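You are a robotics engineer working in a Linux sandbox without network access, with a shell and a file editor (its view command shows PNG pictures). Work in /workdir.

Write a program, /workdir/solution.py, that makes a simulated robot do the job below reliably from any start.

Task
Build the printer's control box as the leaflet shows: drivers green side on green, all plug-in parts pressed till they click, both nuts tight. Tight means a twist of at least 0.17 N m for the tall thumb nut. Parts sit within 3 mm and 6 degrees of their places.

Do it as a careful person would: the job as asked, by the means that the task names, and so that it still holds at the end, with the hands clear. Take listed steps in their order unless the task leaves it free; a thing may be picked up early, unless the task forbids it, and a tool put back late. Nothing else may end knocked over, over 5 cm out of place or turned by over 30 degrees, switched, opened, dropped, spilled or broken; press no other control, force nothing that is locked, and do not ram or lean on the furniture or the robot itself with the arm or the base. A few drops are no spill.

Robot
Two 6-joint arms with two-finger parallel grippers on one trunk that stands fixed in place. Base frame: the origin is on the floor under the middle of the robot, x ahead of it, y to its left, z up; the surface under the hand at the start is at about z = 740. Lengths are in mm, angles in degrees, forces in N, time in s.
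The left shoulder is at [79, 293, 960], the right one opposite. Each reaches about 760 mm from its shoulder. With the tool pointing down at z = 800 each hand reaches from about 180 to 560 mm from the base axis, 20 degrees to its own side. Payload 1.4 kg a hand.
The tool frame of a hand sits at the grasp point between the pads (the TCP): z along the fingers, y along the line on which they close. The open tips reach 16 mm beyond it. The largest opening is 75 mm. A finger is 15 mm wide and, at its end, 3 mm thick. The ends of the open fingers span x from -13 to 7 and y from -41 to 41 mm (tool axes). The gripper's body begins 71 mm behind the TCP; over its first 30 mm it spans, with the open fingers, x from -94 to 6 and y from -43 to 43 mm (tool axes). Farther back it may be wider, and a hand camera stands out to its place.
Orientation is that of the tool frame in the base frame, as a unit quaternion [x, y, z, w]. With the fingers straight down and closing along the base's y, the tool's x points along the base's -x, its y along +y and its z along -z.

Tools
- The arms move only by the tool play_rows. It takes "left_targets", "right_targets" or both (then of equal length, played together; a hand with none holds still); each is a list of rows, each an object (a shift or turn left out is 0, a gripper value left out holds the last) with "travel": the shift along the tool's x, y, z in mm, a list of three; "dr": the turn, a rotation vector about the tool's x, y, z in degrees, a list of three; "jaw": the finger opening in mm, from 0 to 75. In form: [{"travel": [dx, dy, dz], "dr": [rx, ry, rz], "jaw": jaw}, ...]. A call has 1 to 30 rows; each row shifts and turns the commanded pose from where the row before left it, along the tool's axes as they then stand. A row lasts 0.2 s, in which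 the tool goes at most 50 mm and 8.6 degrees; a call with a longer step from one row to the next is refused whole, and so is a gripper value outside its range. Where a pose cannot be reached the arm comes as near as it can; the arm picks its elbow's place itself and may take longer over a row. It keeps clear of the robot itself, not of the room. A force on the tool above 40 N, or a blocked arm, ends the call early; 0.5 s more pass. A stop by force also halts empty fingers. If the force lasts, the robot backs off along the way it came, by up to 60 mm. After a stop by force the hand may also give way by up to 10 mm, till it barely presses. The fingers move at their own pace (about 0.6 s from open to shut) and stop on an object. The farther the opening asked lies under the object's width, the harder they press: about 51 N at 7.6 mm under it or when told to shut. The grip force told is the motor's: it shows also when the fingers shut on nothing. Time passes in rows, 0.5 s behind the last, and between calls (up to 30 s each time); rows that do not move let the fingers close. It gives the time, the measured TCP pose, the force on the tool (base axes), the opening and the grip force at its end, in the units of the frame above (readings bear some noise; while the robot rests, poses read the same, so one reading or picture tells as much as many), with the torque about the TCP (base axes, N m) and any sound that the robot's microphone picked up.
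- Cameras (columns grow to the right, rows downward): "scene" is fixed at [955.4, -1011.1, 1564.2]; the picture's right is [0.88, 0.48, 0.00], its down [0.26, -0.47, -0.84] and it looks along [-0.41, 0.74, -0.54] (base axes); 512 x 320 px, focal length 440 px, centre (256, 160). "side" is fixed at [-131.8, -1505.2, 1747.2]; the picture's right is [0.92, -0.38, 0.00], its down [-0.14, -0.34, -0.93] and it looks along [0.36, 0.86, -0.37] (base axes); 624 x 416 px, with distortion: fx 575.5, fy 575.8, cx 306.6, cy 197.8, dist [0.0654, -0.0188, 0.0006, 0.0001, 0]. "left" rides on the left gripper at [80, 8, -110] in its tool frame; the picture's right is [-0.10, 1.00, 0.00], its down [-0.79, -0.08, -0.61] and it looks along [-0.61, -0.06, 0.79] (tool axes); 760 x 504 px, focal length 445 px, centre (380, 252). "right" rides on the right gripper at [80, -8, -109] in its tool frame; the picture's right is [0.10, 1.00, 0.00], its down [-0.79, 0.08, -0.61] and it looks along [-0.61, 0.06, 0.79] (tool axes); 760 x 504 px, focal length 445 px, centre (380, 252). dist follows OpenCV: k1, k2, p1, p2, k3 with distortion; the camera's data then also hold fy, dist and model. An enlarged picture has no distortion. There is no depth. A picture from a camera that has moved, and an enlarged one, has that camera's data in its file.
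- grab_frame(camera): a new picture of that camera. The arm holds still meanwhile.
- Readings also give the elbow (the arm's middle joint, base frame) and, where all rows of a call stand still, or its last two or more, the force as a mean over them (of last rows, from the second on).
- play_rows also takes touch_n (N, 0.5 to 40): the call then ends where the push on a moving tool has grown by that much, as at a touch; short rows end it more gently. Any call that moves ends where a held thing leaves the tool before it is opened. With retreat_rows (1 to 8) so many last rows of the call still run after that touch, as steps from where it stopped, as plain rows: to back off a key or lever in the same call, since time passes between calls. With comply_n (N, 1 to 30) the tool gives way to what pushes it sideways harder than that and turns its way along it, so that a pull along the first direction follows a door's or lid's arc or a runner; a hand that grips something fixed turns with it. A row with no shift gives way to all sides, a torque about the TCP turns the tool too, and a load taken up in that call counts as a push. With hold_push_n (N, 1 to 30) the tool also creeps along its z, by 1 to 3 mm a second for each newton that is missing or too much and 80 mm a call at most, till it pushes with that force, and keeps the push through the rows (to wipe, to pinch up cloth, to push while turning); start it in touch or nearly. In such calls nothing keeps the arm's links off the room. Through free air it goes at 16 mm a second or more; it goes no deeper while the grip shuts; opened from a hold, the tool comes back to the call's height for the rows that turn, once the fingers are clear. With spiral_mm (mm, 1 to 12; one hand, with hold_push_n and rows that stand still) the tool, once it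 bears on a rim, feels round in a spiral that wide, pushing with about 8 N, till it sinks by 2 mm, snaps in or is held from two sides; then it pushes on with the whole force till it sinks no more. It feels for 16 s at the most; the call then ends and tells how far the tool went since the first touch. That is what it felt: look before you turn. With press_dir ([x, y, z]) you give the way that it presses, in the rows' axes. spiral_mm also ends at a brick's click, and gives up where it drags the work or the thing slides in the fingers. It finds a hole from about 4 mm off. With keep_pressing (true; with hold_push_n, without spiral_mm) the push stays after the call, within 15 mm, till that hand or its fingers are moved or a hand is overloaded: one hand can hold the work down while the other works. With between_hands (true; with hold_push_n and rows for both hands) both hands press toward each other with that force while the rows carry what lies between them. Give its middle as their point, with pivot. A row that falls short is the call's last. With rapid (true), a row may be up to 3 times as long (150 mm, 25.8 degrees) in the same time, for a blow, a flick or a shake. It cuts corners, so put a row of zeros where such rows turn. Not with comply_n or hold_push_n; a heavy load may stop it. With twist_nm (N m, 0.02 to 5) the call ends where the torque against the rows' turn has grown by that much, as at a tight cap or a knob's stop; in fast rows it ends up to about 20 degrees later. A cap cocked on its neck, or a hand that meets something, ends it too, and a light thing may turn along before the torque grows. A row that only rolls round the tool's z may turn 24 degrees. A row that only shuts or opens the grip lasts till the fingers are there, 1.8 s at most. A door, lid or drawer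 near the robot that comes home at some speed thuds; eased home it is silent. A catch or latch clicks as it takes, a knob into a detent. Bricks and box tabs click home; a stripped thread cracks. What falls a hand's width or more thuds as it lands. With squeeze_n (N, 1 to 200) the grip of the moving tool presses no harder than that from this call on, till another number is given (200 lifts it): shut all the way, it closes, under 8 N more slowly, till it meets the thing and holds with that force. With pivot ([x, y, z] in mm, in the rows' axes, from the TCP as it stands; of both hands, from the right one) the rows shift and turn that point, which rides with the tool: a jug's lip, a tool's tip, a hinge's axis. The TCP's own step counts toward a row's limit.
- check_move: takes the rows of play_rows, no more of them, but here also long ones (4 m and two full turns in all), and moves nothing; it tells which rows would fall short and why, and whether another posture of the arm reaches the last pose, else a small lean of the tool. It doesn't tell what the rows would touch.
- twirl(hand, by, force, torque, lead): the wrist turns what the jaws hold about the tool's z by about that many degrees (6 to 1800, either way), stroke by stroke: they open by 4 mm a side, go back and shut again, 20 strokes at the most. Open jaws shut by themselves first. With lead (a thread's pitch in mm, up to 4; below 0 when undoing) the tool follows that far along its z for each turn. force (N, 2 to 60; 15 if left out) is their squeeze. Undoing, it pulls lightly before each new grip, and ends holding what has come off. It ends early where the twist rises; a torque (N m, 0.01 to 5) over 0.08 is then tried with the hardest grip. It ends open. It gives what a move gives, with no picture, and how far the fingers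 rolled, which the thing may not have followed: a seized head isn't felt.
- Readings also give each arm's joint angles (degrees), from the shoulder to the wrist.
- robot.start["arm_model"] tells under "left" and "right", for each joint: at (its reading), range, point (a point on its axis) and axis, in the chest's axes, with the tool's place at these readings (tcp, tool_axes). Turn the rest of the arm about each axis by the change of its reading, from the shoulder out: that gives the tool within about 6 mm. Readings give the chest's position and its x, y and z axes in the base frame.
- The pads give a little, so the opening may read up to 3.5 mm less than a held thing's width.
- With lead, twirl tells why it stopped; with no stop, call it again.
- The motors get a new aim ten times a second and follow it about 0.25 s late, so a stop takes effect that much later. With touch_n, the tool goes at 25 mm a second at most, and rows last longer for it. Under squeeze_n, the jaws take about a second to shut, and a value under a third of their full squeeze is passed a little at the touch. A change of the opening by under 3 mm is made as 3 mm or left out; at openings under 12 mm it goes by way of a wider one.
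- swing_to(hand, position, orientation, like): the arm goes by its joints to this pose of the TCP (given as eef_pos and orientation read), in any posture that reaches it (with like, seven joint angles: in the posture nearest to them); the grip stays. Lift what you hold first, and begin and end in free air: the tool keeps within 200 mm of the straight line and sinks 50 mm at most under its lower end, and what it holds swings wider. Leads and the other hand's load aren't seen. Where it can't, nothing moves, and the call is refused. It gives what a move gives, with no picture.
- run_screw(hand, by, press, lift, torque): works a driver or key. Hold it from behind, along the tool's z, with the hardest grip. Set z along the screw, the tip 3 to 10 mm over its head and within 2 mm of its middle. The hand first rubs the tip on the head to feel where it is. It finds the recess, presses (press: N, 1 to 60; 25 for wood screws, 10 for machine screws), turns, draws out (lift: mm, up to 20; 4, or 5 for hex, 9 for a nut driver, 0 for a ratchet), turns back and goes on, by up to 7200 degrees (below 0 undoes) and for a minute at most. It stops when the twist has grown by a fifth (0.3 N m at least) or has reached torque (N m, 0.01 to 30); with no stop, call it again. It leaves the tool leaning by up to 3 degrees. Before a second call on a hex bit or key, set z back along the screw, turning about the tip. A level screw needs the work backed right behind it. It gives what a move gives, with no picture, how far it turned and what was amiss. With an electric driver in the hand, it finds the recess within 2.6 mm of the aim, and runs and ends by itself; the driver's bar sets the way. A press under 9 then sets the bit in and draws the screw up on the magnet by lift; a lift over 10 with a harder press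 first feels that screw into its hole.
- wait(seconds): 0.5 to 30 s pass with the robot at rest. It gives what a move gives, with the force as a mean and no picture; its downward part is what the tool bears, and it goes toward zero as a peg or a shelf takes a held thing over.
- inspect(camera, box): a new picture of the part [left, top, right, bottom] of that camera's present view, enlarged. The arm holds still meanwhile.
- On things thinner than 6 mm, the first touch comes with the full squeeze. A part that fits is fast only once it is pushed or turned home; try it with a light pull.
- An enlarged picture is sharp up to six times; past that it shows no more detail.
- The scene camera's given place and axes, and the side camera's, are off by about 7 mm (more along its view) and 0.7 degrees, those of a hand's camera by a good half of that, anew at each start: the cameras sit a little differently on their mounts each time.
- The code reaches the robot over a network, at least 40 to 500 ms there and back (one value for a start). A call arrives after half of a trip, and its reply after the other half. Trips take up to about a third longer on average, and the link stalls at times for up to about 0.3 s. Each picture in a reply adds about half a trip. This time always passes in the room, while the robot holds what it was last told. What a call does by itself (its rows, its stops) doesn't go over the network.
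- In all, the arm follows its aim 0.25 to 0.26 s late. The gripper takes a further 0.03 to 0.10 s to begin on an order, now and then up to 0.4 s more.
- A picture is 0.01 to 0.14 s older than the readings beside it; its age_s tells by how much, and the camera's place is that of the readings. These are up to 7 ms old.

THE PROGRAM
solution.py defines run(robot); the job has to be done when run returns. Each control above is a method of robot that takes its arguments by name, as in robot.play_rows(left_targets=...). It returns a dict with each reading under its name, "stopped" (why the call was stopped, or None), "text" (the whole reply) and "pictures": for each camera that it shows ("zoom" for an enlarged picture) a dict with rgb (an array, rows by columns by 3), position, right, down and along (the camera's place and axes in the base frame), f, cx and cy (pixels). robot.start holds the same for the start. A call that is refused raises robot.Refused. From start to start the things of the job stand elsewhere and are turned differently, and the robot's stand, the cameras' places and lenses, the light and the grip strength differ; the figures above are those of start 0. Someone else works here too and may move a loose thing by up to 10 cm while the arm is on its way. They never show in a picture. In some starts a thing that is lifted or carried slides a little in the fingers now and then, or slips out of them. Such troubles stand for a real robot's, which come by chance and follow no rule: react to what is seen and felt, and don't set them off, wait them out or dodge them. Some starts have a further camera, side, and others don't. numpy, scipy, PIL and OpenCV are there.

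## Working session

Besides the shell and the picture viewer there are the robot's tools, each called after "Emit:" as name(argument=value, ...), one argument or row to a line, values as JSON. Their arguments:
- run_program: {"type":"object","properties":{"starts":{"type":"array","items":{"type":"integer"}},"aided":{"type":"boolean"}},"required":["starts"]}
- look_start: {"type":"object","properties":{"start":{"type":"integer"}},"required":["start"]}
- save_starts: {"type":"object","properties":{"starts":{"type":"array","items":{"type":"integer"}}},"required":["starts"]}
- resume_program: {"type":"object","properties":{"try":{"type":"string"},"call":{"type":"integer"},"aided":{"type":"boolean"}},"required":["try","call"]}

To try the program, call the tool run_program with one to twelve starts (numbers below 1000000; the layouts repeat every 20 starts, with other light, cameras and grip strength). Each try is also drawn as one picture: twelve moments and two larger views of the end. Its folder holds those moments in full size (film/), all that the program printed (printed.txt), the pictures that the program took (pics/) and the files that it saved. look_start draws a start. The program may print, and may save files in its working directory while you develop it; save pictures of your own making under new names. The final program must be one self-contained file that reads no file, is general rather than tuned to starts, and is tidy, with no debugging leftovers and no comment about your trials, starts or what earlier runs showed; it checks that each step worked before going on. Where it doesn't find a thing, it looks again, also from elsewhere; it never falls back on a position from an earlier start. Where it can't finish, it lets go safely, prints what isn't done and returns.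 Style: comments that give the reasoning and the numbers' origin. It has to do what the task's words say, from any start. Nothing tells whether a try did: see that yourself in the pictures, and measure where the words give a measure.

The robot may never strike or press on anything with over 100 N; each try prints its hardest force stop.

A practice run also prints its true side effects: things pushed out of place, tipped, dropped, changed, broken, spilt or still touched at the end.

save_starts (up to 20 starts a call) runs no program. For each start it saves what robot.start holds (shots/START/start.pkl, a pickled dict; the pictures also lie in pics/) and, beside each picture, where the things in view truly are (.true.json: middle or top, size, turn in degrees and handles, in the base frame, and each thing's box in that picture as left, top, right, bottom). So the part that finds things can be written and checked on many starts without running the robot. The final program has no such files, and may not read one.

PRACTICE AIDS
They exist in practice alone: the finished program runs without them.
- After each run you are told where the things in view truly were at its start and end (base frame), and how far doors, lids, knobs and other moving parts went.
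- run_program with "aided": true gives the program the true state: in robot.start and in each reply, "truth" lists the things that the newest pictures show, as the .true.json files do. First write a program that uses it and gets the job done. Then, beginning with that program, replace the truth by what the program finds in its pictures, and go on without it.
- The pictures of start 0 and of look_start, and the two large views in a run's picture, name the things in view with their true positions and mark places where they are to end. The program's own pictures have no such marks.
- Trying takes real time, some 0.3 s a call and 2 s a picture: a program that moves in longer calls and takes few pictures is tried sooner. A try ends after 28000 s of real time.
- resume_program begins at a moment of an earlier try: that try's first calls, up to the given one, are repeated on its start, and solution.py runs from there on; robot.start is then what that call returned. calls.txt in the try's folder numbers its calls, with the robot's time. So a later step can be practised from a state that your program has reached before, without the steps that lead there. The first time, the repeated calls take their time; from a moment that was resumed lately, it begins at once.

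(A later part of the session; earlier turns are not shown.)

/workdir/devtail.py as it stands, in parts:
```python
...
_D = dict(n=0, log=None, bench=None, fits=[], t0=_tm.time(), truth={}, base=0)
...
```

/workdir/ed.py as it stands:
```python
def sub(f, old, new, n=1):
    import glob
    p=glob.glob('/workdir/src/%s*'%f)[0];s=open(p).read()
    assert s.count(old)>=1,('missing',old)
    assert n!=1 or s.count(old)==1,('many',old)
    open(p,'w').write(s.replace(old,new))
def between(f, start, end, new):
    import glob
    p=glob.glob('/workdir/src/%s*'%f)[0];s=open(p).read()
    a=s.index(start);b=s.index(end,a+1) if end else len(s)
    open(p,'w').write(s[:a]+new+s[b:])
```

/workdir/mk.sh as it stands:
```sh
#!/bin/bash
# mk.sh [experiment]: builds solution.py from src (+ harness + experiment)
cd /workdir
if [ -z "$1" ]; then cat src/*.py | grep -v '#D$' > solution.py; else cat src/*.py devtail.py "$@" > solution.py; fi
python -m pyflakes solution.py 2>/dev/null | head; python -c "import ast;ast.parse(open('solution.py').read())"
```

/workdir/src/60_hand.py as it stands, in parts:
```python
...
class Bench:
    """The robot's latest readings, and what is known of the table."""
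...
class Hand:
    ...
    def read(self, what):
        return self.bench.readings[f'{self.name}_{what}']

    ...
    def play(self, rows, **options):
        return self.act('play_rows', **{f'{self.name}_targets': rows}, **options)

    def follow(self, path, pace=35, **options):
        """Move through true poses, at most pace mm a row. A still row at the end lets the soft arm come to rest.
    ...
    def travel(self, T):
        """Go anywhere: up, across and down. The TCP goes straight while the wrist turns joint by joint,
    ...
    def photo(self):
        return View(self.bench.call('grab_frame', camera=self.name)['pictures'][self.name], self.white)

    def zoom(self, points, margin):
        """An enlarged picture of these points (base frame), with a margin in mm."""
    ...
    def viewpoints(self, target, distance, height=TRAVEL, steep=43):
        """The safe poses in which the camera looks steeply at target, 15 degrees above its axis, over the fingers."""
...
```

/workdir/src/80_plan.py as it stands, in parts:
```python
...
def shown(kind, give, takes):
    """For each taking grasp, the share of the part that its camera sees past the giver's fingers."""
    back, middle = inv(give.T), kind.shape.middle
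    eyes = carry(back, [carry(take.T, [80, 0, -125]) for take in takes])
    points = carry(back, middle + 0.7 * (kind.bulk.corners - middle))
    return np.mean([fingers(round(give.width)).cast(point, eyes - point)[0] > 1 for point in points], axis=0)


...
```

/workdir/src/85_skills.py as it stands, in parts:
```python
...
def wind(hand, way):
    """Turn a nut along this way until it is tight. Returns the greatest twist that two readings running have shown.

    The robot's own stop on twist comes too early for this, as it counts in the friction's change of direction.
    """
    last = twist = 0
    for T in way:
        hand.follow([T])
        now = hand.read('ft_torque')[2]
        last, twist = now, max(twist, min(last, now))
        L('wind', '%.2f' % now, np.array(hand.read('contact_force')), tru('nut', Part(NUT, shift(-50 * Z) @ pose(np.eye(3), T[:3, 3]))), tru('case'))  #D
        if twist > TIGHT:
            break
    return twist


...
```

Emit:
resume_program(
  try="031_start1013",
  call=742,
  aided=true,
)

```text
start 1013: the program ran to its end; ended at 1576 s after 154 calls; force stops 0; side effects: none; picture: runs/035_start1013/film.png
truly, at the start (base frame, mm): controller case middle [391.0, 101.0, 754.0], turned 33.0 degrees; controller card middle [419.0, -131.0, 757.0], turned -46.0 degrees; fan hood middle [371.0, 417.0, 768.0], turned -138.0 degrees; motor driver middle [235.0, -318.0, 757.0], turned -139.0 degrees; motor driver middle [278.0, -297.0, 757.0], turned 117.0 degrees; motor driver middle [174.0, -211.0, 748.0], turned 149.0 degrees; motor driver middle [330.0, -292.0, 758.0], turned -91.0 degrees; flat fuse middle [206.0, -121.0, 746.0], turned 1.0 degrees; terminal block middle [234.0, -269.0, 751.0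], turned 166.0 degrees; tall thumb nut middle [204.0, 214.0, 750.0], turned 52.0 degrees; tall thumb nut middle [223.0, 396.0, 753.0], turned -109.0 degrees; circuit parts board middle [310.0, -180.0, 747.0], turned -90.0 degrees; fan hood board middle [314.0, 406.0, 743.0], turned -82.0 degrees; control box leaflet middle [643.0, 130.0, 873.0], turned -92.0 degrees
truly, at the end (base frame, mm): controller case middle [397.0, 127.0, 754.0], turned 33.0 degrees; fan hood middle [395.0, 131.0, 776.0], turned -147.0 degrees; tall thumb nut middle [466.0, 178.0, 781.0], turned -14.0 degrees; tall thumb nut middle [223.0, 396.0, 753.0], turned -109.0 degrees; fan hood board middle [314.0, 406.0, 743.0], turned -82.0 degrees; orange t-shirt middle [511.0, -472.0, 776.0], its own corners (two of the hem, then the upper outer ends) [[516.0, -551.0, 745.0], [507.0, -479.0, 745.0], [609.0, -422.0, 745.0], [434.0, -527.0, 745.0]], the middle of its top edge [534.0, -388.0, 749.0], 21% lying open; circuit parts board middle [311.0, -183.0, 747.0], turned -89.0 degrees; laundry bin middle [520.0, -475.0, 782.0], turned 0.0 degrees
A nut is tight: the twist reads 0.40 N m.
```

```bash
cd /workdir; grep -E " stroke | wind |TROUBLE" runs/035_start1013/log.txt | sed 's/  */ /g' | cut -c1-170 | sed -n '15,70p'
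```

```text
 867 1530 stroke False False 140 w 22.3 10.8 at [-0.4 0.3 50. ] F [-1.6 0.3 0.8] Tq [ 1. -12. 6.] <466 177 781 y67 t0> <396 126 754 y33 t0>
 873 1542 stroke False True 17 w 22.7 13.2 at [ 1.1 1.8 50.5] F [-0.7 1.2 0.2] Tq [ 0. -1. -5.] <466 177 781 y50 t0> <396 126 754 y33 t0>
 881 1552 wind 0.09 [-0.5 0.1 1.1] <466 177 781 y45 t0> <396 126 755 y33 t0>
 882 1553 wind 0.17 [ 3.7 -1.4 0. ] <466 177 781 y36 t0> <397 126 755 y33 t0>
 883 1554 wind 0.21 [ 3.7 -0.5 0.9] <467 177 781 y29 t0> <397 126 755 y33 t0>
 884 1555 wind 0.23 [ 2.3 -1. -0.5] <467 177 781 y22 t0> <397 126 754 y33 t0>
 885 1556 wind 0.27 [ 3.1 -2.8 0. ] <466 177 781 y14 t0> <397 127 755 y33 t0>
 886 1557 wind 0.31 [ 5.8 -2.5 1.4] <466 178 781 y7 t0> <397 127 755 y33 t0>
 887 1558 wind 0.31 [ 0.2 -1.4 -1.4] <467 178 781 y0 t0> <397 127 754 y33 t0>
 888 1559 wind 0.43 [ 1.4 -2.1 -0.2] <466 178 781 y-7 t0> <397 127 755 y33 t0>
 889 1560 wind 0.40 [2.6 0.4 1.6] <466 178 781 y-14 t0> <397 127 754 y33 t0>
 889 1560 stroke True True 66 w 22.3 52.1 at [ 1.5 0.5 48.6] F [2.6 0.4 1.6] Tq [-11. 8. 40.] <466 178 781 y-14 t0> <397 127 754 y33 t0>
```

```bash
cd /workdir; python3 - <<'E'
import sys; sys.path.append('/workdir')
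from ed import *
sub('85','''        hand.follow([T])
        now = hand.read('ft_torque')[2]
''','''        hand.follow([T])
        hand.play([{}] * 3)
        now = hand.read('ft_torque')[2]
''')
sub('85','''Returns the greatest twist that two readings running have shown.

    The robot's own stop on twist comes too early for this, as it counts in the friction's change of direction.
''','''Returns the greatest twist that two readings running have shown.

    They are taken at rest. The robot's own stop on twist comes too early: it counts in the friction of motion.
''')
E
ls v | grep -i -E "leaf|sheet" | head; ls v | wc -l; find . -iname "*leaf*" | head; ls start0/pics
```

```text
22
000_left.json
000_left.png
000_right.json
000_right.png
000_scene.json
000_scene.png
000_side.json
000_side.png
```

```bash
cd /workdir; cat > ex/lf.py <<'E'
def run(robot):
    _D['robot'] = robot
    b = Bench(robot); h = b.hands[0]
    t = next(t for t in robot.start['truth'] if 'leaflet' in t['name']); c = np.array(t['centre'])
    poses = h.viewpoints(c, 400, steep=15)
    eyes = (poses @ h.mount)[:, :3, 3]
    T = poses[(eyes[:, 2] + abs(eyes[:, 1] - c[1]) + 200 * abs((poses @ h.mount)[:, 2, 0])).argmin()]
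    h.travel(T); h.photo()
    h.zoom(c[None], 150)
E
./mk.sh ex/lf.py
```

```text
(no output)
```

Emit:
run_program(
  starts=[0],
  aided=true,
)

```text
start 0: the program crashed; ended at 0 s after 0 calls; force stops 0; side effects: none; picture: runs/036_start0/film.png
truly, at the start (base frame, mm): controller case middle [560.0, 50.0, 754.0], turned -90.0 degrees; controller card middle [543.0, -188.0, 760.0], turned -13.0 degrees; fan hood middle [494.0, 377.0, 768.0], turned -105.0 degrees; motor driver middle [449.0, -290.0, 757.0], turned -75.0 degrees; motor driver middle [406.0, -347.0, 757.0], turned -7.0 degrees; motor driver middle [450.0, -318.0, 757.0], turned 61.0 degrees; motor driver middle [572.0, -282.0, 748.0], turned -150.0 degrees; flat fuse middle [362.0, -220.0, 749.0], turned -52.0 degrees; terminal block middle [401.0, -269.0, 757.0], turned -86.0 degrees; tall thumb nut middle [506.0, 180.0, 754.0], turned -73.0 degrees; tall thumb nut middle [353.0, 366.0, 756.0], turned 106.0 degrees; fan hood board middle [439.0, 330.0, 743.0], turned -90.0 degrees; circuit parts board middle [459.0, -235.0, 747.0], turned -86.0 degrees
truly, at the end (base frame, mm): controller case middle [560.0, 50.0, 754.0], turned -90.0 degrees; controller card middle [543.0, -188.0, 760.0], turned -13.0 degrees; fan hood middle [494.0, 377.0, 768.0], turned -105.0 degrees; motor driver middle [449.0, -290.0, 757.0], turned -75.0 degrees; motor driver middle [406.0, -347.0, 757.0], turned -7.0 degrees; motor driver middle [450.0, -318.0, 757.0], turned 61.0 degrees; motor driver middle [572.0, -282.0, 748.0], turned -150.0 degrees; flat fuse middle [362.0, -220.0, 749.0], turned -52.0 degrees; terminal block middle [401.0, -269.0, 757.0], turned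 -86.0 degrees; tall thumb nut middle [506.0, 180.0, 754.0], turned -73.0 degrees; tall thumb nut middle [353.0, 366.0, 756.0], turned 106.0 degrees; fan hood board middle [439.0, 330.0, 743.0], turned -90.0 degrees; circuit parts board middle [459.0, -235.0, 747.0], turned -86.0 degrees
Traceback (most recent call last):
  File "solution.py", line 2590, in run
    t = next(t for t in robot.start['truth'] if 'leaflet' in t['name']); c = np.array(t['centre'])
StopIteration
```

```bash
cd /workdir; ls runs/036_start0/pics
```

```text
000_left.json
000_left.png
000_right.json
000_right.png
000_scene.json
000_scene.png
000_side.json
000_side.png
```

Emit:
run_program(
  starts=[1013],
  aided=true,
)

```text
start 1013: the program ran to its end; ended at 3 s after 3 calls; force stops 0; side effects: none; picture: runs/037_start1013/film.png
truly, at the start (base frame, mm): controller case middle [391.0, 101.0, 754.0], turned 33.0 degrees; controller card middle [419.0, -131.0, 757.0], turned -46.0 degrees; fan hood middle [371.0, 417.0, 768.0], turned -138.0 degrees; motor driver middle [235.0, -318.0, 757.0], turned -139.0 degrees; motor driver middle [278.0, -297.0, 757.0], turned 117.0 degrees; motor driver middle [174.0, -211.0, 748.0], turned 149.0 degrees; motor driver middle [330.0, -292.0, 758.0], turned -91.0 degrees; flat fuse middle [206.0, -121.0, 746.0], turned 1.0 degrees; terminal block middle [234.0, -269.0, 751.0], turned 166.0 degrees; tall thumb nut middle [204.0, 214.0, 750.0], turned 52.0 degrees; tall thumb nut middle [223.0, 396.0, 753.0], turned -109.0 degrees; circuit parts board middle [310.0, -180.0, 747.0], turned -90.0 degrees; fan hood board middle [314.0, 406.0, 743.0], turned -82.0 degrees; control box leaflet middle [643.0, 130.0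, 873.0], turned -92.0 degrees
truly, at the end (base frame, mm): controller case middle [391.0, 101.0, 754.0], turned 33.0 degrees; controller card middle [419.0, -131.0, 757.0], turned -46.0 degrees; fan hood middle [371.0, 417.0, 768.0], turned -138.0 degrees; motor driver middle [235.0, -318.0, 757.0], turned -139.0 degrees; motor driver middle [278.0, -297.0, 757.0], turned 117.0 degrees; motor driver middle [174.0, -211.0, 748.0], turned 149.0 degrees; motor driver middle [330.0, -292.0, 758.0], turned -91.0 degrees; flat fuse middle [206.0, -121.0, 746.0], turned 1.0 degrees; terminal block middle [234.0, -269.0, 751.0], turned 166.0 degrees; tall thumb nut middle [204.0, 214.0, 750.0], turned 52.0 degrees; tall thumb nut middle [223.0, 396.0, 753.0], turned -109.0 degrees; circuit parts board middle [310.0, -180.0, 747.0], turned -90.0 degrees; control box leaflet middle [643.0, 130.0, 873.0], turned -92.0 degrees; fan hood board middle [314.0, 406.0, 743.0], turned -82.0 degrees
```

```bash
cd /workdir; ls runs/037_start1013/pics; wc -l src/*
```

```text
000_left.json
000_left.png
000_right.json
000_right.png
000_scene.json
000_scene.png
000_side.json
000_side.png
002_left.json
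002_left.png
003_zoom.json
003_zoom.png
   107 src/10_geometry.py
   149 src/20_arm.py
   109 src/30_shape.py
   345 src/40_vision.py
   249 src/50_parts.py
   331 src/60_hand.py
   228 src/70_search.py
   311 src/80_plan.py
   370 src/85_skills.py
   268 src/90_job.py
  2467 total
```

View /workdir/runs/037_start1013/pics/003_zoom.png

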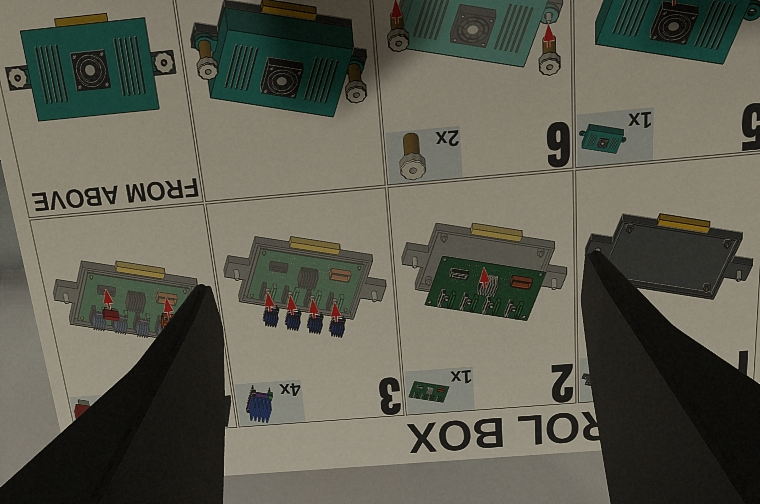

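```bash
cd /workdir; export OMP_NUM_THREADS=1; ./mk.sh ex/j1.py; cp -r src bak_ctx13b; rm -rf runs/02[0-8]*/pics runs/02[0-8]*/fits; df -h . | tail -1
```

```text
/dev/vda        252G  9.2G   72G  12% /
```

Emit:
run_program(
  starts=[500,502,504,508,511,512,513,514,516,518,519,509],
  aided=true,
)

```text
start 500: the program ran to its end; ended at 2837 s after 1431 calls; force stops 0; side effects: none; picture: runs/038_start500/film.png
truly, at the start (base frame, mm): controller case middle [560.0, 50.0, 754.0], turned -90.0 degrees; controller card middle [543.0, -188.0, 760.0], turned -13.0 degrees; fan hood middle [494.0, 377.0, 768.0], turned -105.0 degrees; motor driver middle [449.0, -290.0, 757.0], turned -75.0 degrees; motor driver middle [406.0, -347.0, 757.0], turned -7.0 degrees; motor driver middle [450.0, -318.0, 757.0], turned 61.0 degrees; motor driver middle [572.0, -282.0, 748.0], turned -150.0 degrees; flat fuse middle [362.0, -220.0, 749.0], turned -52.0 degrees; terminal block middle [401.0, -269.0, 757.0], turned -86.0 degrees; tall thumb nut middle [506.0, 180.0, 754.0], turned -73.0 degrees; tall thumb nut middle [353.0, 366.0, 756.0], turned 106.0 degrees; circuit parts board middle [459.0, -235.0, 747.0], turned -86.0 degrees; fan hood board middle [439.0, 330.0, 743.0], turned -90.0 degrees
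truly, at the end (base frame, mm): controller case middle [379.0, 75.0, 754.0], turned 60.0 degrees; controller card middle [376.0, 77.0, 761.0], turned 60.0 degrees; fan hood middle [375.0, 77.0, 776.0], turned -120.0 degrees; motor driver middle [364.0, 100.0, 768.0], turned 60.0 degrees; motor driver middle [336.0, 52.0, 768.0], turned 60.0 degrees; motor driver middle [350.0, 76.0, 768.0], turned 60.0 degrees; motor driver middle [378.0, 125.0, 768.0], turned 60.0 degrees; flat fuse middle [413.0, 100.0, 765.0], turned -120.0 degrees; terminal block middle [376.0, 33.0, 765.0], turned 59.0 degrees; tall thumb nut middle [419.0, 151.0, 781.0], turned -39.0 degrees; tall thumb nut middle [332.0, 3.0, 781.0], turned 57.0 degrees; fan hood board middle [439.0, 330.0, 743.0], turned -90.0 degrees; circuit parts board middle [463.0, -239.0, 747.0], turned -86.0 degrees
A nut is tight: the twist reads 0.36 N m.
A nut is tight: the twist reads 0.37 N m.
The control box is built.
troubles 16 real 5697 cpu 542

start 502: the program ran to its end; ended at 2140 s after 1197 calls; force stops 0; side effects: none; picture: runs/038_start502/film.png
truly, at the start (base frame, mm): controller case middle [454.0, 158.0, 754.0], turned -168.0 degrees; controller card middle [464.0, -9.0, 762.0], turned 37.0 degrees; fan hood middle [429.0, 502.0, 768.0], turned 84.0 degrees; motor driver middle [475.0, -168.0, 758.0], turned 50.0 degrees; motor driver middle [396.0, -258.0, 755.0], turned 159.0 degrees; motor driver middle [385.0, -230.0, 757.0], turned -13.0 degrees; motor driver middle [408.0, -214.0, 756.0], turned -179.0 degrees; flat fuse middle [347.0, -121.0, 749.0], turned -12.0 degrees; terminal block middle [350.0, -163.0, 757.0], turned -87.0 degrees; tall thumb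 nut middle [271.0, 316.0, 753.0], turned -165.0 degrees; tall thumb nut middle [370.0, 321.0, 756.0], turned -39.0 degrees; circuit parts board middle [408.0, -130.0, 747.0], turned -87.0 degrees; fan hood board middle [362.0, 412.0, 743.0], turned -87.0 degrees
truly, at the end (base frame, mm): controller case middle [395.0, 146.0, 754.0], turned 102.0 degrees; controller card middle [390.0, 144.0, 761.0], turned 102.0 degrees; fan hood middle [390.0, 145.0, 776.0], turned 102.0 degrees; motor driver middle [372.0, 126.0, 768.0], turned 102.0 degrees; motor driver middle [377.0, 99.0, 768.0], turned 103.0 degrees; motor driver middle [366.0, 153.0, 768.0], turned 102.0 degrees; motor driver middle [360.0, 181.0, 768.0], turned 102.0 degrees; flat fuse middle [402.0, 185.0, 765.0], turned 102.0 degrees; terminal block middle [420.0, 112.0, 765.0], turned 102.0 degrees; tall thumb nut middle [373.0, 229.0, 781.0], turned -113.0 degrees; tall thumb nut middle [408.0, 61.0, 781.0], turned -123.0 degrees; fan hood board middle [362.0, 412.0, 743.0], turned -87.0 degrees; circuit parts board middle [411.0, -131.0, 747.0], turned -87.0 degrees; orange t-shirt middle [611.0, -422.0, 776.0], its own corners (two of the hem, then the upper outer ends) [[616.0, -501.0, 745.0], [607.0, -429.0, 745.0], [709.0, -372.0, 745.0], [534.0, -477.0, 745.0]], the middle of its top edge [634.0, -338.0, 749.0], 21% lying open; laundry bin middle [620.0, -425.0, 782.0], turned 0.0 degrees
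A nut is tight: the twist reads 0.37 N m.
A nut is tight: the twist reads 0.41 N m.
The control box is built.
troubles 1 real 4903 cpu 542

start 504: the program ran to its end; ended at 2572 s after 1316 calls; force stops 0; side effects: none; picture: runs/038_start504/film.png
truly, at the start (base frame, mm): controller case middle [600.0, 153.0, 754.0], turned 88.0 degrees; controller card middle [549.0, -67.0, 759.0], turned -84.0 degrees; fan hood middle [529.0, 503.0, 768.0], turned -101.0 degrees; motor driver middle [448.0, -149.0, 755.0], turned 164.0 degrees; motor driver middle [389.0, -219.0, 757.0], turned -1.0 degrees; motor driver middle [448.0, -230.0, 757.0], turned 6.0 degrees; motor driver middle [343.0, -194.0, 748.0], turned -108.0 degrees; flat fuse middle [380.0, -32.0, 749.0], turned 109.0 degrees; terminal block middle [570.0, -180.0, 745.0], turned 177.0 degrees; tall thumb nut middle [470.0, 311.0, 756.0], turned 70.0 degrees; tall thumb nut middle [422.0, 546.0, 756.0], turned -146.0 degrees; fan hood board middle [485.0, 446.0, 743.0], turned -101.0 degrees; circuit parts board middle [460.0, -130.0, 747.0], turned -90.0 degrees; orange t-shirt middle [661.0, -422.0, 776.0], its own corners (two of the hem, then the upper outer ends) [[665.0, -501.0, 745.0], [657.0, -429.0, 745.0], [759.0, -373.0, 745.0], [584.0, -477.0, 745.0]], the middle of its top edge [683.0, -338.0, 749.0], 21% lying open; laundry bin middle [670.0, -425.0, 782.0], turned 0.0 degrees
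truly, at the end (base frame, mm): controller case middle [417.0, 165.0, 754.0], turned -146.0 degrees; controller card middle [420.0, 162.0, 761.0], turned -146.0 degrees; fan hood middle [419.0, 162.0, 776.0], turned -146.0 degrees; motor driver middle [421.0, 136.0, 768.0], turned -146.0 degrees; motor driver middle [444.0, 152.0, 768.0], turned -145.0 degrees; terminal block middle [439.0, 202.0, 765.0], turned 34.0 degrees; tall thumb nut middle [348.0, 113.0, 781.0], turned 25.0 degrees; tall thumb nut middle [491.0, 210.0, 781.0], turned 81.0 degrees; fan hood board middle [487.0, 445.0, 743.0], turned -100.0 degrees; circuit parts board middle [460.0, -129.0, 747.0], turned -90.0 degrees
A nut is tight: the twist reads 0.40 N m.
A nut is tight: the twist reads 0.36 N m.
The control box is built.
troubles 10 real 5073 cpu 502

start 508: the program ran to its end; ended at 2333 s after 1222 calls; force stops 0; side effects: none; picture: runs/038_start508/film.png
truly, at the start (base frame, mm): controller case middle [465.0, 158.0, 754.0], turned 36.0 degrees; controller card middle [498.0, -27.0, 760.0], turned -172.0 degrees; fan hood middle [410.0, 529.0, 768.0], turned 123.0 degrees; motor driver middle [284.0, -242.0, 748.0], turned -168.0 degrees; motor driver middle [522.0, -190.0, 750.0], turned -3.0 degrees; motor driver middle [511.0, -255.0, 752.0], turned 27.0 degrees; motor driver middle [459.0, -216.0, 758.0], turned -168.0 degrees; flat fuse middle [340.0, 2.0, 749.0], turned -103.0 degrees; terminal block middle [387.0, -139.0, 751.0], turned -52.0 degrees; tall thumb nut middle [392.0, 300.0, 756.0], turned 139.0 degrees; tall thumb nut middle [363.0, 361.0, 752.0], turned -123.0 degrees; orange t-shirt middle [611.0, -422.0, 776.0], its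 own corners (two of the hem, then the upper outer ends) [[616.0, -501.0, 745.0], [607.0, -429.0, 745.0], [709.0, -372.0, 745.0], [534.0, -477.0, 745.0]], the middle of its top edge [634.0, -338.0, 749.0], 21% lying open; circuit parts board middle [410.0, -130.0, 747.0], turned -90.0 degrees; laundry bin middle [620.0, -425.0, 782.0], turned 0.0 degrees; fan hood board middle [466.0, 430.0, 743.0], turned -92.0 degrees
truly, at the end (base frame, mm): controller case middle [362.0, 157.0, 754.0], turned -95.0 degrees; controller card middle [366.0, 157.0, 761.0], turned -96.0 degrees; fan hood middle [366.0, 158.0, 776.0], turned 85.0 degrees; motor driver middle [384.0, 113.0, 768.0], turned -96.0 degrees; motor driver middle [387.0, 141.0, 768.0], turned -96.0 degrees; motor driver middle [389.0, 169.0, 768.0], turned -95.0 degrees; motor driver middle [392.0, 197.0, 768.0], turned -96.0 degrees; flat fuse middle [342.0, 122.0, 765.0], turned 84.0 degrees; terminal block middle [348.0, 197.0, 765.0], turned 84.0 degrees; tall thumb nut middle [358.0, 71.0, 781.0], turned 2.0 degrees; tall thumb nut middle [374.0, 242.0, 781.0], turned 111.0 degrees; fan hood board middle [466.0, 429.0, 743.0], turned -92.0 degrees; orange t-shirt middle [611.0, -422.0, 776.0], its own corners (two of the hem, then the upper outer ends) [[616.0, -501.0, 745.0], [607.0, -429.0, 745.0], [709.0, -372.0, 745.0], [534.0, -477.0, 745.0]], the middle of its top edge [634.0, -338.0, 749.0], 21% lying open; circuit parts board middle [412.0, -129.0, 747.0], turned -90.0 degrees; laundry bin middle [620.0, -425.0, 782.0], turned 0.0 degrees
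A nut is tight: the twist reads 0.37 N m.
A nut is tight: the twist reads 0.39 N m.
The control box is built.
troubles 1 real 5068 cpu 505

start 511: the program ran to its end; ended at 2872 s after 1318 calls; force stops 0; side effects: none; picture: runs/038_start511/film.png
truly, at the start (base frame, mm): controller case middle [434.0, 34.0, 754.0], turned 4.0 degrees; controller card middle [470.0, -180.0, 757.0], turned 12.0 degrees; fan hood middle [376.0, 378.0, 768.0], turned -23.0 degrees; motor driver middle [292.0, -353.0, 757.0], turned 174.0 degrees; motor driver middle [386.0, -263.0, 758.0], turned 36.0 degrees; motor driver middle [420.0, -317.0, 758.0], turned -131.0 degrees; motor driver middle [284.0, -376.0, 757.0], turned -79.0 degrees; flat fuse middle [304.0, -198.0, 749.0], turned 171.0 degrees; terminal block middle [282.0, -236.0, 751.0], turned -15.0 degrees; tall thumb nut middle [336.0, 213.0, 756.0], turned -90.0 degrees; tall thumb nut middle [378.0, 192.0, 752.0], turned 180.0 degrees; circuit parts board middle [360.0, -230.0, 747.0], turned -90.0 degrees; fan hood board middle [328.0, 339.0, 743.0], turned -95.0 degrees; orange t-shirt middle [561.0, -522.0, 776.0], its own corners (two of the hem, then the upper outer ends) [[565.0, -601.0, 745.0], [557.0, -529.0, 745.0], [659.0, -473.0, 745.0], [484.0, -577.0, 745.0]], the middle of its top edge [583.0, -438.0, 749.0], 21% lying open; laundry bin middle [570.0, -525.0, 782.0], turned 0.0 degrees
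truly, at the end (base frame, mm): controller case middle [389.0, 25.0, 754.0], turned -60.0 degrees; controller card middle [392.0, 26.0, 761.0], turned -60.0 degrees; fan hood middle [392.0, 28.0, 776.0], turned 120.0 degrees; motor driver middle [404.0, 50.0, 768.0], turned -60.0 degrees; motor driver middle [432.0, 1.0, 768.0], turned -60.0 degrees; motor driver middle [418.0, 25.0, 768.0], turned -60.0 degrees; motor driver middle [390.0, 74.0, 768.0], turned -60.0 degrees; flat fuse middle [394.0, -17.0, 765.0], turned -60.0 degrees; terminal block middle [354.0, 48.0, 765.0], turned 120.0 degrees; tall thumb nut middle [436.0, -47.0, 781.0], turned -139.0 degrees; tall thumb nut middle [349.0, 102.0, 781.0], turned -153.0 degrees; fan hood board middle [330.0, 337.0, 743.0], turned -95.0 degrees; circuit parts board middle [362.0, -231.0, 747.0], turned -90.0 degrees; orange t-shirt middle [561.0, -522.0, 776.0], its own corners (two of the hem, then the upper outer ends) [[565.0, -601.0, 745.0], [557.0, -529.0, 745.0], [659.0, -473.0, 745.0], [484.0, -577.0, 745.0]], the middle of its top edge [583.0, -438.0, 749.0], 21% lying open; laundry bin middle [570.0, -525.0, 782.0], turned 0.0 degrees
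A nut is tight: the twist reads 0.35 N m.
A nut is tight: the twist reads 0.33 N m.
The control box is built.
troubles 3 real 5992 cpu 451

start 512: the program ran to its end; ended at 2354 s after 1235 calls; force stops 0; side effects: none; picture: runs/038_start512/film.png
truly, at the start (base frame, mm): controller case middle [370.0, 44.0, 754.0], turned 140.0 degrees; controller card middle [399.0, -205.0, 759.0], turned 71.0 degrees; fan hood middle [240.0, 396.0, 768.0], turned 54.0 degrees; motor driver middle [259.0, -317.0, 754.0], turned -139.0 degrees; motor driver middle [205.0, -243.0, 750.0], turned -179.0 degrees; motor driver middle [348.0, -340.0, 758.0], turned 90.0 degrees; motor driver middle [293.0, -308.0, 755.0], turned -170.0 degrees; flat fuse middle [268.0, -372.0, 749.0], turned -128.0 degrees; terminal block middle [283.0, -260.0, 751.0], turned 130.0 degrees; tall thumb nut middle [363.0, 177.0, 754.0], turned -108.0 degrees; tall thumb nut middle [375.0, 273.0, 756.0], turned -167.0 degrees; circuit parts board middle [310.0, -230.0, 747.0], turned -90.0 degrees; fan hood board middle [315.0, 333.0, 743.0], turned -93.0 degrees; control box leaflet middle [651.0, 82.0, 873.0], turned -83.0 degrees
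truly, at the end (base frame, mm): controller case middle [367.0, 39.0, 754.0], turned 130.0 degrees; controller card middle [363.0, 36.0, 761.0], turned 130.0 degrees; fan hood middle [363.0, 37.0, 776.0], turned -50.0 degrees; motor driver middle [320.0, 54.0, 768.0], turned 130.0 degrees; motor driver middle [338.0, 33.0, 768.0], turned 130.0 degrees; motor driver middle [356.0, 11.0, 768.0], turned 130.0 degrees; motor driver middle [374.0, -10.0, 768.0], turned 130.0 degrees; flat fuse middle [355.0, 78.0, 765.0], turned 130.0 degrees; terminal block middle [405.0, 21.0, 765.0], turned 131.0 degrees; tall thumb nut middle [419.0, -29.0, 781.0], turned -113.0 degrees; tall thumb nut middle [308.0, 102.0, 781.0], turned 156.0 degrees; fan hood board middle [316.0, 330.0, 743.0], turned -93.0 degrees; circuit parts board middle [310.0, -228.0, 747.0], turned -91.0 degrees; orange t-shirt middle [511.0, -522.0, 776.0], its own corners (two of the hem, then the upper outer ends) [[515.0, -601.0, 745.0], [507.0, -529.0, 745.0], [609.0, -473.0, 745.0], [434.0, -577.0, 745.0]], the middle of its top edge [533.0, -438.0, 749.0], 21% lying open; laundry bin middle [520.0, -525.0, 782.0], turned 0.0 degrees
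A nut is tight: the twist reads 0.37 N m.
A nut is tight: the twist reads 0.37 N m.
The control box is built.
troubles 4 real 4685 cpu 514

start 513: the program ran to its end; ended at 2845 s after 1896 calls; force stops 1, the hardest at 40 N; side effects: none; picture: runs/038_start513/film.png
truly, at the start (base frame, mm): controller case middle [391.0, 101.0, 754.0], turned 33.0 degrees; controller card middle [419.0, -131.0, 757.0], turned -46.0 degrees; fan hood middle [371.0, 417.0, 768.0], turned -138.0 degrees; motor driver middle [235.0, -318.0, 757.0], turned -139.0 degrees; motor driver middle [278.0, -297.0, 757.0], turned 117.0 degrees; motor driver middle [330.0, -292.0, 758.0], turned -91.0 degrees; flat fuse middle [206.0, -121.0, 746.0], turned 1.0 degrees; terminal block middle [234.0, -269.0, 751.0], turned 166.0 degrees; tall thumb nut middle [204.0, 214.0, 750.0], turned 52.0 degrees; tall thumb nut middle [223.0, 396.0, 753.0], turned -109.0 degrees; circuit parts board middle [310.0, -180.0, 747.0], turned -90.0 degrees; fan hood board middle [314.0, 406.0, 743.0], turned -82.0 degrees; control box leaflet middle [643.0, 130.0, 873.0], turned -92.0 degrees
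truly, at the end (base frame, mm): controller case middle [391.0, 101.0, 754.0], turned 33.0 degrees; controller card middle [246.0, 332.0, 755.0], turned 37.0 degrees; fan hood middle [392.0, -80.0, 770.0], turned -30.0 degrees; motor driver middle [244.0, 358.0, 762.0], turned 37.0 degrees; motor driver middle [221.0, 341.0, 762.0], turned 37.0 degrees; motor driver middle [266.0, 375.0, 762.0], turned 37.0 degrees; motor driver middle [199.0, 324.0, 762.0], turned 37.0 degrees; flat fuse middle [288.0, 339.0, 759.0], turned -143.0 degrees; terminal block middle [229.0, 292.0, 759.0], turned 37.0 degrees; tall thumb nut middle [204.0, 214.0, 750.0], turned 52.0 degrees; tall thumb nut middle [221.0, 399.0, 752.0], turned -100.0 degrees; fan hood board middle [314.0, 406.0, 743.0], turned -82.0 degrees; orange t-shirt middle [511.0, -472.0, 776.0], its own corners (two of the hem, then the upper outer ends) [[516.0, -551.0, 745.0], [507.0, -479.0, 745.0], [609.0, -422.0, 745.0], [434.0, -527.0, 745.0]], the middle of its top edge [534.0, -388.0, 749.0], 21% lying open; circuit parts board middle [302.0, -184.0, 747.0], turned -87.0 degrees; laundry bin middle [520.0, -475.0, 782.0], turned 0.0 degrees
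SKIP 6 Late()
SKIP 7 Late()
cut
troubles 36 real 4320 cpu 641

start 514: the program ran to its end; ended at 2208 s after 1188 calls; force stops 0; side effects: none; picture: runs/038_start514/film.png
truly, at the start (base frame, mm): controller case middle [465.0, 36.0, 754.0], turned -26.0 degrees; controller card middle [460.0, -157.0, 758.0], turned 158.0 degrees; fan hood middle [301.0, 407.0, 768.0], turned 62.0 degrees; motor driver middle [242.0, -284.0, 750.0], turned -167.0 degrees; motor driver middle [268.0, -344.0, 757.0], turned -147.0 degrees; motor driver middle [332.0, -327.0, 757.0], turned 104.0 degrees; motor driver middle [422.0, -244.0, 756.0], turned 101.0 degrees; flat fuse middle [299.0, -96.0, 749.0], turned 114.0 degrees; terminal block middle [316.0, -293.0, 751.0], turned 114.0 degrees; tall thumb nut middle [424.0, 274.0, 756.0], turned -133.0 degrees; tall thumb nut middle [320.0, 231.0, 756.0], turned -143.0 degrees; circuit parts board middle [360.0, -230.0, 747.0], turned -90.0 degrees; fan hood board middle [392.0, 321.0, 743.0], turned -82.0 degrees; control box leaflet middle [701.0, 133.0, 873.0], turned -92.0 degrees
truly, at the end (base frame, mm): controller case middle [378.0, 45.0, 754.0], turned -125.0 degrees; controller card middle [381.0, 43.0, 761.0], turned -125.0 degrees; fan hood middle [381.0, 43.0, 776.0], turned 55.0 degrees; motor driver middle [391.0, 19.0, 768.0], turned -125.0 degrees; motor driver middle [375.0, -4.0, 768.0], turned -125.0 degrees; motor driver middle [407.0, 42.0, 768.0], turned -125.0 degrees; motor driver middle [424.0, 65.0, 768.0], turned -125.0 degrees; flat fuse middle [343.0, 24.0, 765.0], turned -125.0 degrees; terminal block middle [385.0, 87.0, 765.0], turned -125.0 degrees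; tall thumb nut middle [332.0, -28.0, 781.0], turned 125.0 degrees; tall thumb nut middle [431.0, 113.0, 781.0], turned -9.0 degrees; fan hood board middle [396.0, 325.0, 743.0], turned -82.0 degrees; circuit parts board middle [358.0, -235.0, 747.0], turned -91.0 degrees; orange t-shirt middle [561.0, -522.0, 776.0], its own corners (two of the hem, then the upper outer ends) [[565.0, -601.0, 745.0], [557.0, -529.0, 745.0], [659.0, -473.0, 745.0], [484.0, -577.0, 745.0]], the middle of its top edge [583.0, -438.0, 749.0], 21% lying open; laundry bin middle [570.0, -525.0, 782.0], turned 0.0 degrees
A nut is tight: the twist reads 0.43 N m.
A nut is tight: the twist reads 0.42 N m.
The control box is built.
troubles 3 real 4856 cpu 509

start 516: the program ran to its end; ended at 2260 s after 1230 calls; force stops 0; side effects: none; picture: runs/038_start516/film.png
truly, at the start (base frame, mm): controller case middle [485.0, -2.0, 754.0], turned -76.0 degrees; controller card middle [475.0, -203.0, 757.0], turned 109.0 degrees; fan hood middle [269.0, 358.0, 768.0], turned 142.0 degrees; motor driver middle [302.0, -397.0, 757.0], turned -78.0 degrees; motor driver middle [253.0, -297.0, 753.0], turned -14.0 degrees; motor driver middle [300.0, -293.0, 757.0], turned 85.0 degrees; motor driver middle [353.0, -395.0, 757.0], turned -174.0 degrees; flat fuse middle [312.0, -188.0, 749.0], turned -117.0 degrees; terminal block middle [253.0, -380.0, 748.0], turned -162.0 degrees; tall thumb nut middle [424.0, 200.0, 756.0], turned 144.0 degrees; tall thumb nut middle [368.0, 158.0, 753.0], turned -51.0 degrees; fan hood board middle [357.0, 310.0, 743.0], turned -90.0 degrees; circuit parts board middle [360.0, -280.0, 747.0], turned -90.0 degrees
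truly, at the end (base frame, mm): controller case middle [383.0, 20.0, 754.0], turned -117.0 degrees; controller card middle [387.0, 19.0, 761.0], turned -117.0 degrees; fan hood middle [386.0, 18.0, 776.0], turned 64.0 degrees; motor driver middle [413.0, 21.0, 768.0], turned -117.0 degrees; motor driver middle [425.0, 46.0, 768.0], turned -116.0 degrees; motor driver middle [400.0, -4.0, 768.0], turned -117.0 degrees; motor driver middle [388.0, -29.0, 768.0], turned -117.0 degrees; flat fuse middle [352.0, -6.0, 765.0], turned 63.0 degrees; terminal block middle [384.0, 62.0, 765.0], turned -116.0 degrees; tall thumb nut middle [348.0, -59.0, 781.0], turned -166.0 degrees; tall thumb nut middle [425.0, 95.0, 781.0], turned 153.0 degrees; fan hood board middle [358.0, 312.0, 743.0], turned -90.0 degrees; circuit parts board middle [365.0, -282.0, 747.0], turned -91.0 degrees; orange t-shirt middle [561.0, -572.0, 776.0], its own corners (two of the hem, then the upper outer ends) [[566.0, -651.0, 745.0], [557.0, -579.0, 745.0], [659.0, -522.0, 745.0], [484.0, -627.0, 745.0]], the middle of its top edge [584.0, -488.0, 749.0], 21% lying open; laundry bin middle [570.0, -575.0, 782.0], turned 0.0 degrees
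A nut is tight: the twist reads 0.36 N m.
A nut is tight: the twist reads 0.38 N m.
The control box is built.
troubles 4 real 4665 cpu 523

start 518: the program ran to its end; ended at 2669 s after 1443 calls; force stops 0; side effects: none; picture: runs/038_start518/film.png
truly, at the start (base frame, mm): controller case middle [560.0, 200.0, 754.0], turned -90.0 degrees; controller card middle [536.0, 14.0, 762.0], turned 34.0 degrees; fan hood middle [500.0, 598.0, 768.0], turned 21.0 degrees; motor driver middle [530.0, -83.0, 754.0], turned 152.0 degrees; motor driver middle [543.0, -150.0, 758.0], turned -103.0 degrees; motor driver middle [481.0, -152.0, 758.0], turned -169.0 degrees; motor driver middle [571.0, -230.0, 750.0], turned -17.0 degrees; flat fuse middle [396.0, 8.0, 749.0], turned 170.0 degrees; terminal block middle [438.0, -155.0, 751.0], turned -49.0 degrees; tall thumb nut middle [534.0, 404.0, 756.0], turned -86.0 degrees; tall thumb nut middle [350.0, 468.0, 750.0], turned 164.0 degrees; fan hood board middle [473.0, 511.0, 743.0], turned -96.0 degrees; orange t-shirt middle [661.0, -372.0, 776.0], its own corners (two of the hem, then the upper outer ends) [[666.0, -451.0, 745.0], [657.0, -379.0, 745.0], [759.0, -322.0, 745.0], [584.0, -427.0, 745.0]], the middle of its top edge [684.0, -288.0, 749.0], 21% lying open; circuit parts board middle [460.0, -80.0, 747.0], turned -90.0 degrees; laundry bin middle [670.0, -375.0, 782.0], turned 0.0 degrees
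truly, at the end (base frame, mm): controller case middle [398.0, 217.0, 754.0], turned 59.0 degrees; controller card middle [395.0, 219.0, 761.0], turned 59.0 degrees; fan hood middle [394.0, 219.0, 776.0], turned 59.0 degrees; motor driver middle [383.0, 243.0, 768.0], turned 59.0 degrees; motor driver middle [369.0, 218.0, 768.0], turned 59.0 degrees; motor driver middle [355.0, 194.0, 768.0], turned 59.0 degrees; motor driver middle [397.0, 267.0, 768.0], turned 59.0 degrees; flat fuse middle [432.0, 242.0, 765.0], turned -121.0 degrees; tall thumb nut middle [438.0, 293.0, 781.0], turned -131.0 degrees; tall thumb nut middle [351.0, 145.0, 781.0], turned -22.0 degrees; fan hood board middle [473.0, 511.0, 743.0], turned -96.0 degrees
A nut is tight: the twist reads 0.37 N m.
A nut is tight: the twist reads 0.42 N m.
The control box is built.
troubles 4 real 5281 cpu 515

start 519: the program ran to its end; ended at 2505 s after 1212 calls; force stops 0; side effects: none; picture: runs/038_start519/film.png
truly, at the start (base frame, mm): controller case middle [449.0, 147.0, 754.0], turned 9.0 degrees; controller card middle [472.0, -64.0, 764.0], turned -66.0 degrees; fan hood middle [311.0, 480.0, 768.0], turned -101.0 degrees; motor driver middle [469.0, -176.0, 758.0], turned 173.0 degrees; motor driver middle [338.0, -251.0, 757.0], turned -70.0 degrees; motor driver middle [380.0, -224.0, 757.0], turned -54.0 degrees; motor driver middle [425.0, -244.0, 758.0], turned 159.0 degrees; flat fuse middle [347.0, -18.0, 749.0], turned -13.0 degrees; terminal block middle [510.0, -170.0, 750.0], turned 90.0 degrees; tall thumb nut middle [467.0, 380.0, 756.0], turned -53.0 degrees; tall thumb nut middle [437.0, 295.0, 755.0], turned -91.0 degrees; fan hood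 board middle [391.0, 435.0, 743.0], turned -91.0 degrees; orange t-shirt middle [611.0, -422.0, 776.0], its own corners (two of the hem, then the upper outer ends) [[616.0, -501.0, 745.0], [607.0, -429.0, 745.0], [709.0, -372.0, 745.0], [534.0, -477.0, 745.0]], the middle of its top edge [634.0, -338.0, 749.0], 21% lying open; circuit parts board middle [410.0, -130.0, 747.0], turned -90.0 degrees; laundry bin middle [620.0, -425.0, 782.0], turned 0.0 degrees; control box leaflet middle [753.0, 71.0, 873.0], turned -99.0 degrees
truly, at the end (base frame, mm): controller case middle [396.0, 147.0, 754.0], turned 28.0 degrees; controller card middle [394.0, 151.0, 761.0], turned 28.0 degrees; fan hood middle [393.0, 150.0, 776.0], turned -152.0 degrees; motor driver middle [396.0, 177.0, 768.0], turned 28.0 degrees; motor driver middle [372.0, 163.0, 768.0], turned 28.0 degrees; motor driver middle [347.0, 150.0, 768.0], turned 28.0 degrees; motor driver middle [421.0, 190.0, 768.0], turned 28.0 degrees; flat fuse middle [438.0, 151.0, 765.0], turned -152.0 degrees; terminal block middle [371.0, 113.0, 765.0], turned -152.0 degrees; tall thumb nut middle [470.0, 191.0, 781.0], turned -127.0 degrees; tall thumb nut middle [318.0, 110.0, 781.0], turned -59.0 degrees; fan hood board middle [392.0, 435.0, 743.0], turned -91.0 degrees; circuit parts board middle [411.0, -131.0, 747.0], turned -91.0 degrees; orange t-shirt middle [611.0, -422.0, 776.0], its own corners (two of the hem, then the upper outer ends) [[616.0, -501.0, 745.0], [607.0, -429.0, 745.0], [709.0, -372.0, 745.0], [534.0, -477.0, 745.0]], the middle of its top edge [634.0, -338.0, 749.0], 21% lying open; laundry bin middle [620.0, -425.0, 782.0], turned 0.0 degrees
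A nut is tight: the twist reads 0.39 N m.
A nut is tight: the twist reads 0.37 N m.
The control box is built.
troubles 4 real 5019 cpu 441

start 509: the program ran to its end; ended at 2050 s after 1178 calls; force stops 0; side effects: none; picture: runs/038_start509/film.png
truly, at the start (base frame, mm): controller case middle [510.0, 50.0, 754.0], turned -90.0 degrees; controller card middle [507.0, -164.0, 758.0], turned 70.0 degrees; fan hood middle [356.0, 392.0, 768.0], turned 25.0 degrees; motor driver middle [385.0, -301.0, 757.0], turned 100.0 degrees; motor driver middle [424.0, -315.0, 758.0], turned -91.0 degrees; motor driver middle [485.0, -344.0, 758.0], turned 102.0 degrees; motor driver middle [341.0, -362.0, 757.0], turned -53.0 degrees; flat fuse middle [324.0, -72.0, 746.0], turned -130.0 degrees; terminal block middle [338.0, -292.0, 751.0], turned -105.0 degrees; tall thumb nut middle [320.0, 235.0, 754.0], turned -162.0 degrees; tall thumb nut middle [471.0, 260.0, 756.0], turned 81.0 degrees; circuit parts board middle [410.0, -230.0, 747.0], turned -90.0 degrees; fan hood board middle [418.0, 350.0, 743.0], turned -86.0 degrees; control box leaflet middle [733.0, 155.0, 873.0], turned -86.0 degrees
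truly, at the end (base frame, mm): controller case middle [382.0, 34.0, 754.0], turned -118.0 degrees; controller card middle [385.0, 31.0, 761.0], turned -118.0 degrees; fan hood middle [385.0, 31.0, 776.0], turned -118.0 degrees; motor driver middle [398.0, 9.0, 768.0], turned -118.0 degrees; motor driver middle [424.0, 58.0, 768.0], turned -118.0 degrees; motor driver middle [385.0, -16.0, 768.0], turned -118.0 degrees; motor driver middle [411.0, 33.0, 768.0], turned -118.0 degrees; flat fuse middle [350.0, 8.0, 765.0], turned -118.0 degrees; terminal block middle [384.0, 75.0, 765.0], turned -118.0 degrees; tall thumb nut middle [426.0, 108.0, 781.0], turned 101.0 degrees; tall thumb nut middle [345.0, -44.0, 781.0], turned 80.0 degrees; fan hood board middle [412.0, 347.0, 743.0], turned -86.0 degrees; circuit parts board middle [411.0, -237.0, 747.0], turned -90.0 degrees; orange t-shirt middle [611.0, -522.0, 776.0], its own corners (two of the hem, then the upper outer ends) [[615.0, -601.0, 745.0], [607.0, -529.0, 745.0], [709.0, -473.0, 745.0], [534.0, -577.0, 745.0]], the middle of its top edge [633.0, -438.0, 749.0], 21% lying open; laundry bin middle [620.0, -525.0, 782.0], turned 0.0 degrees
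A nut is tight: the twist reads 0.36 N m.
A nut is tight: the twist reads 0.41 N m.
The control box is built.
troubles 8 real 4465 cpu 424
```

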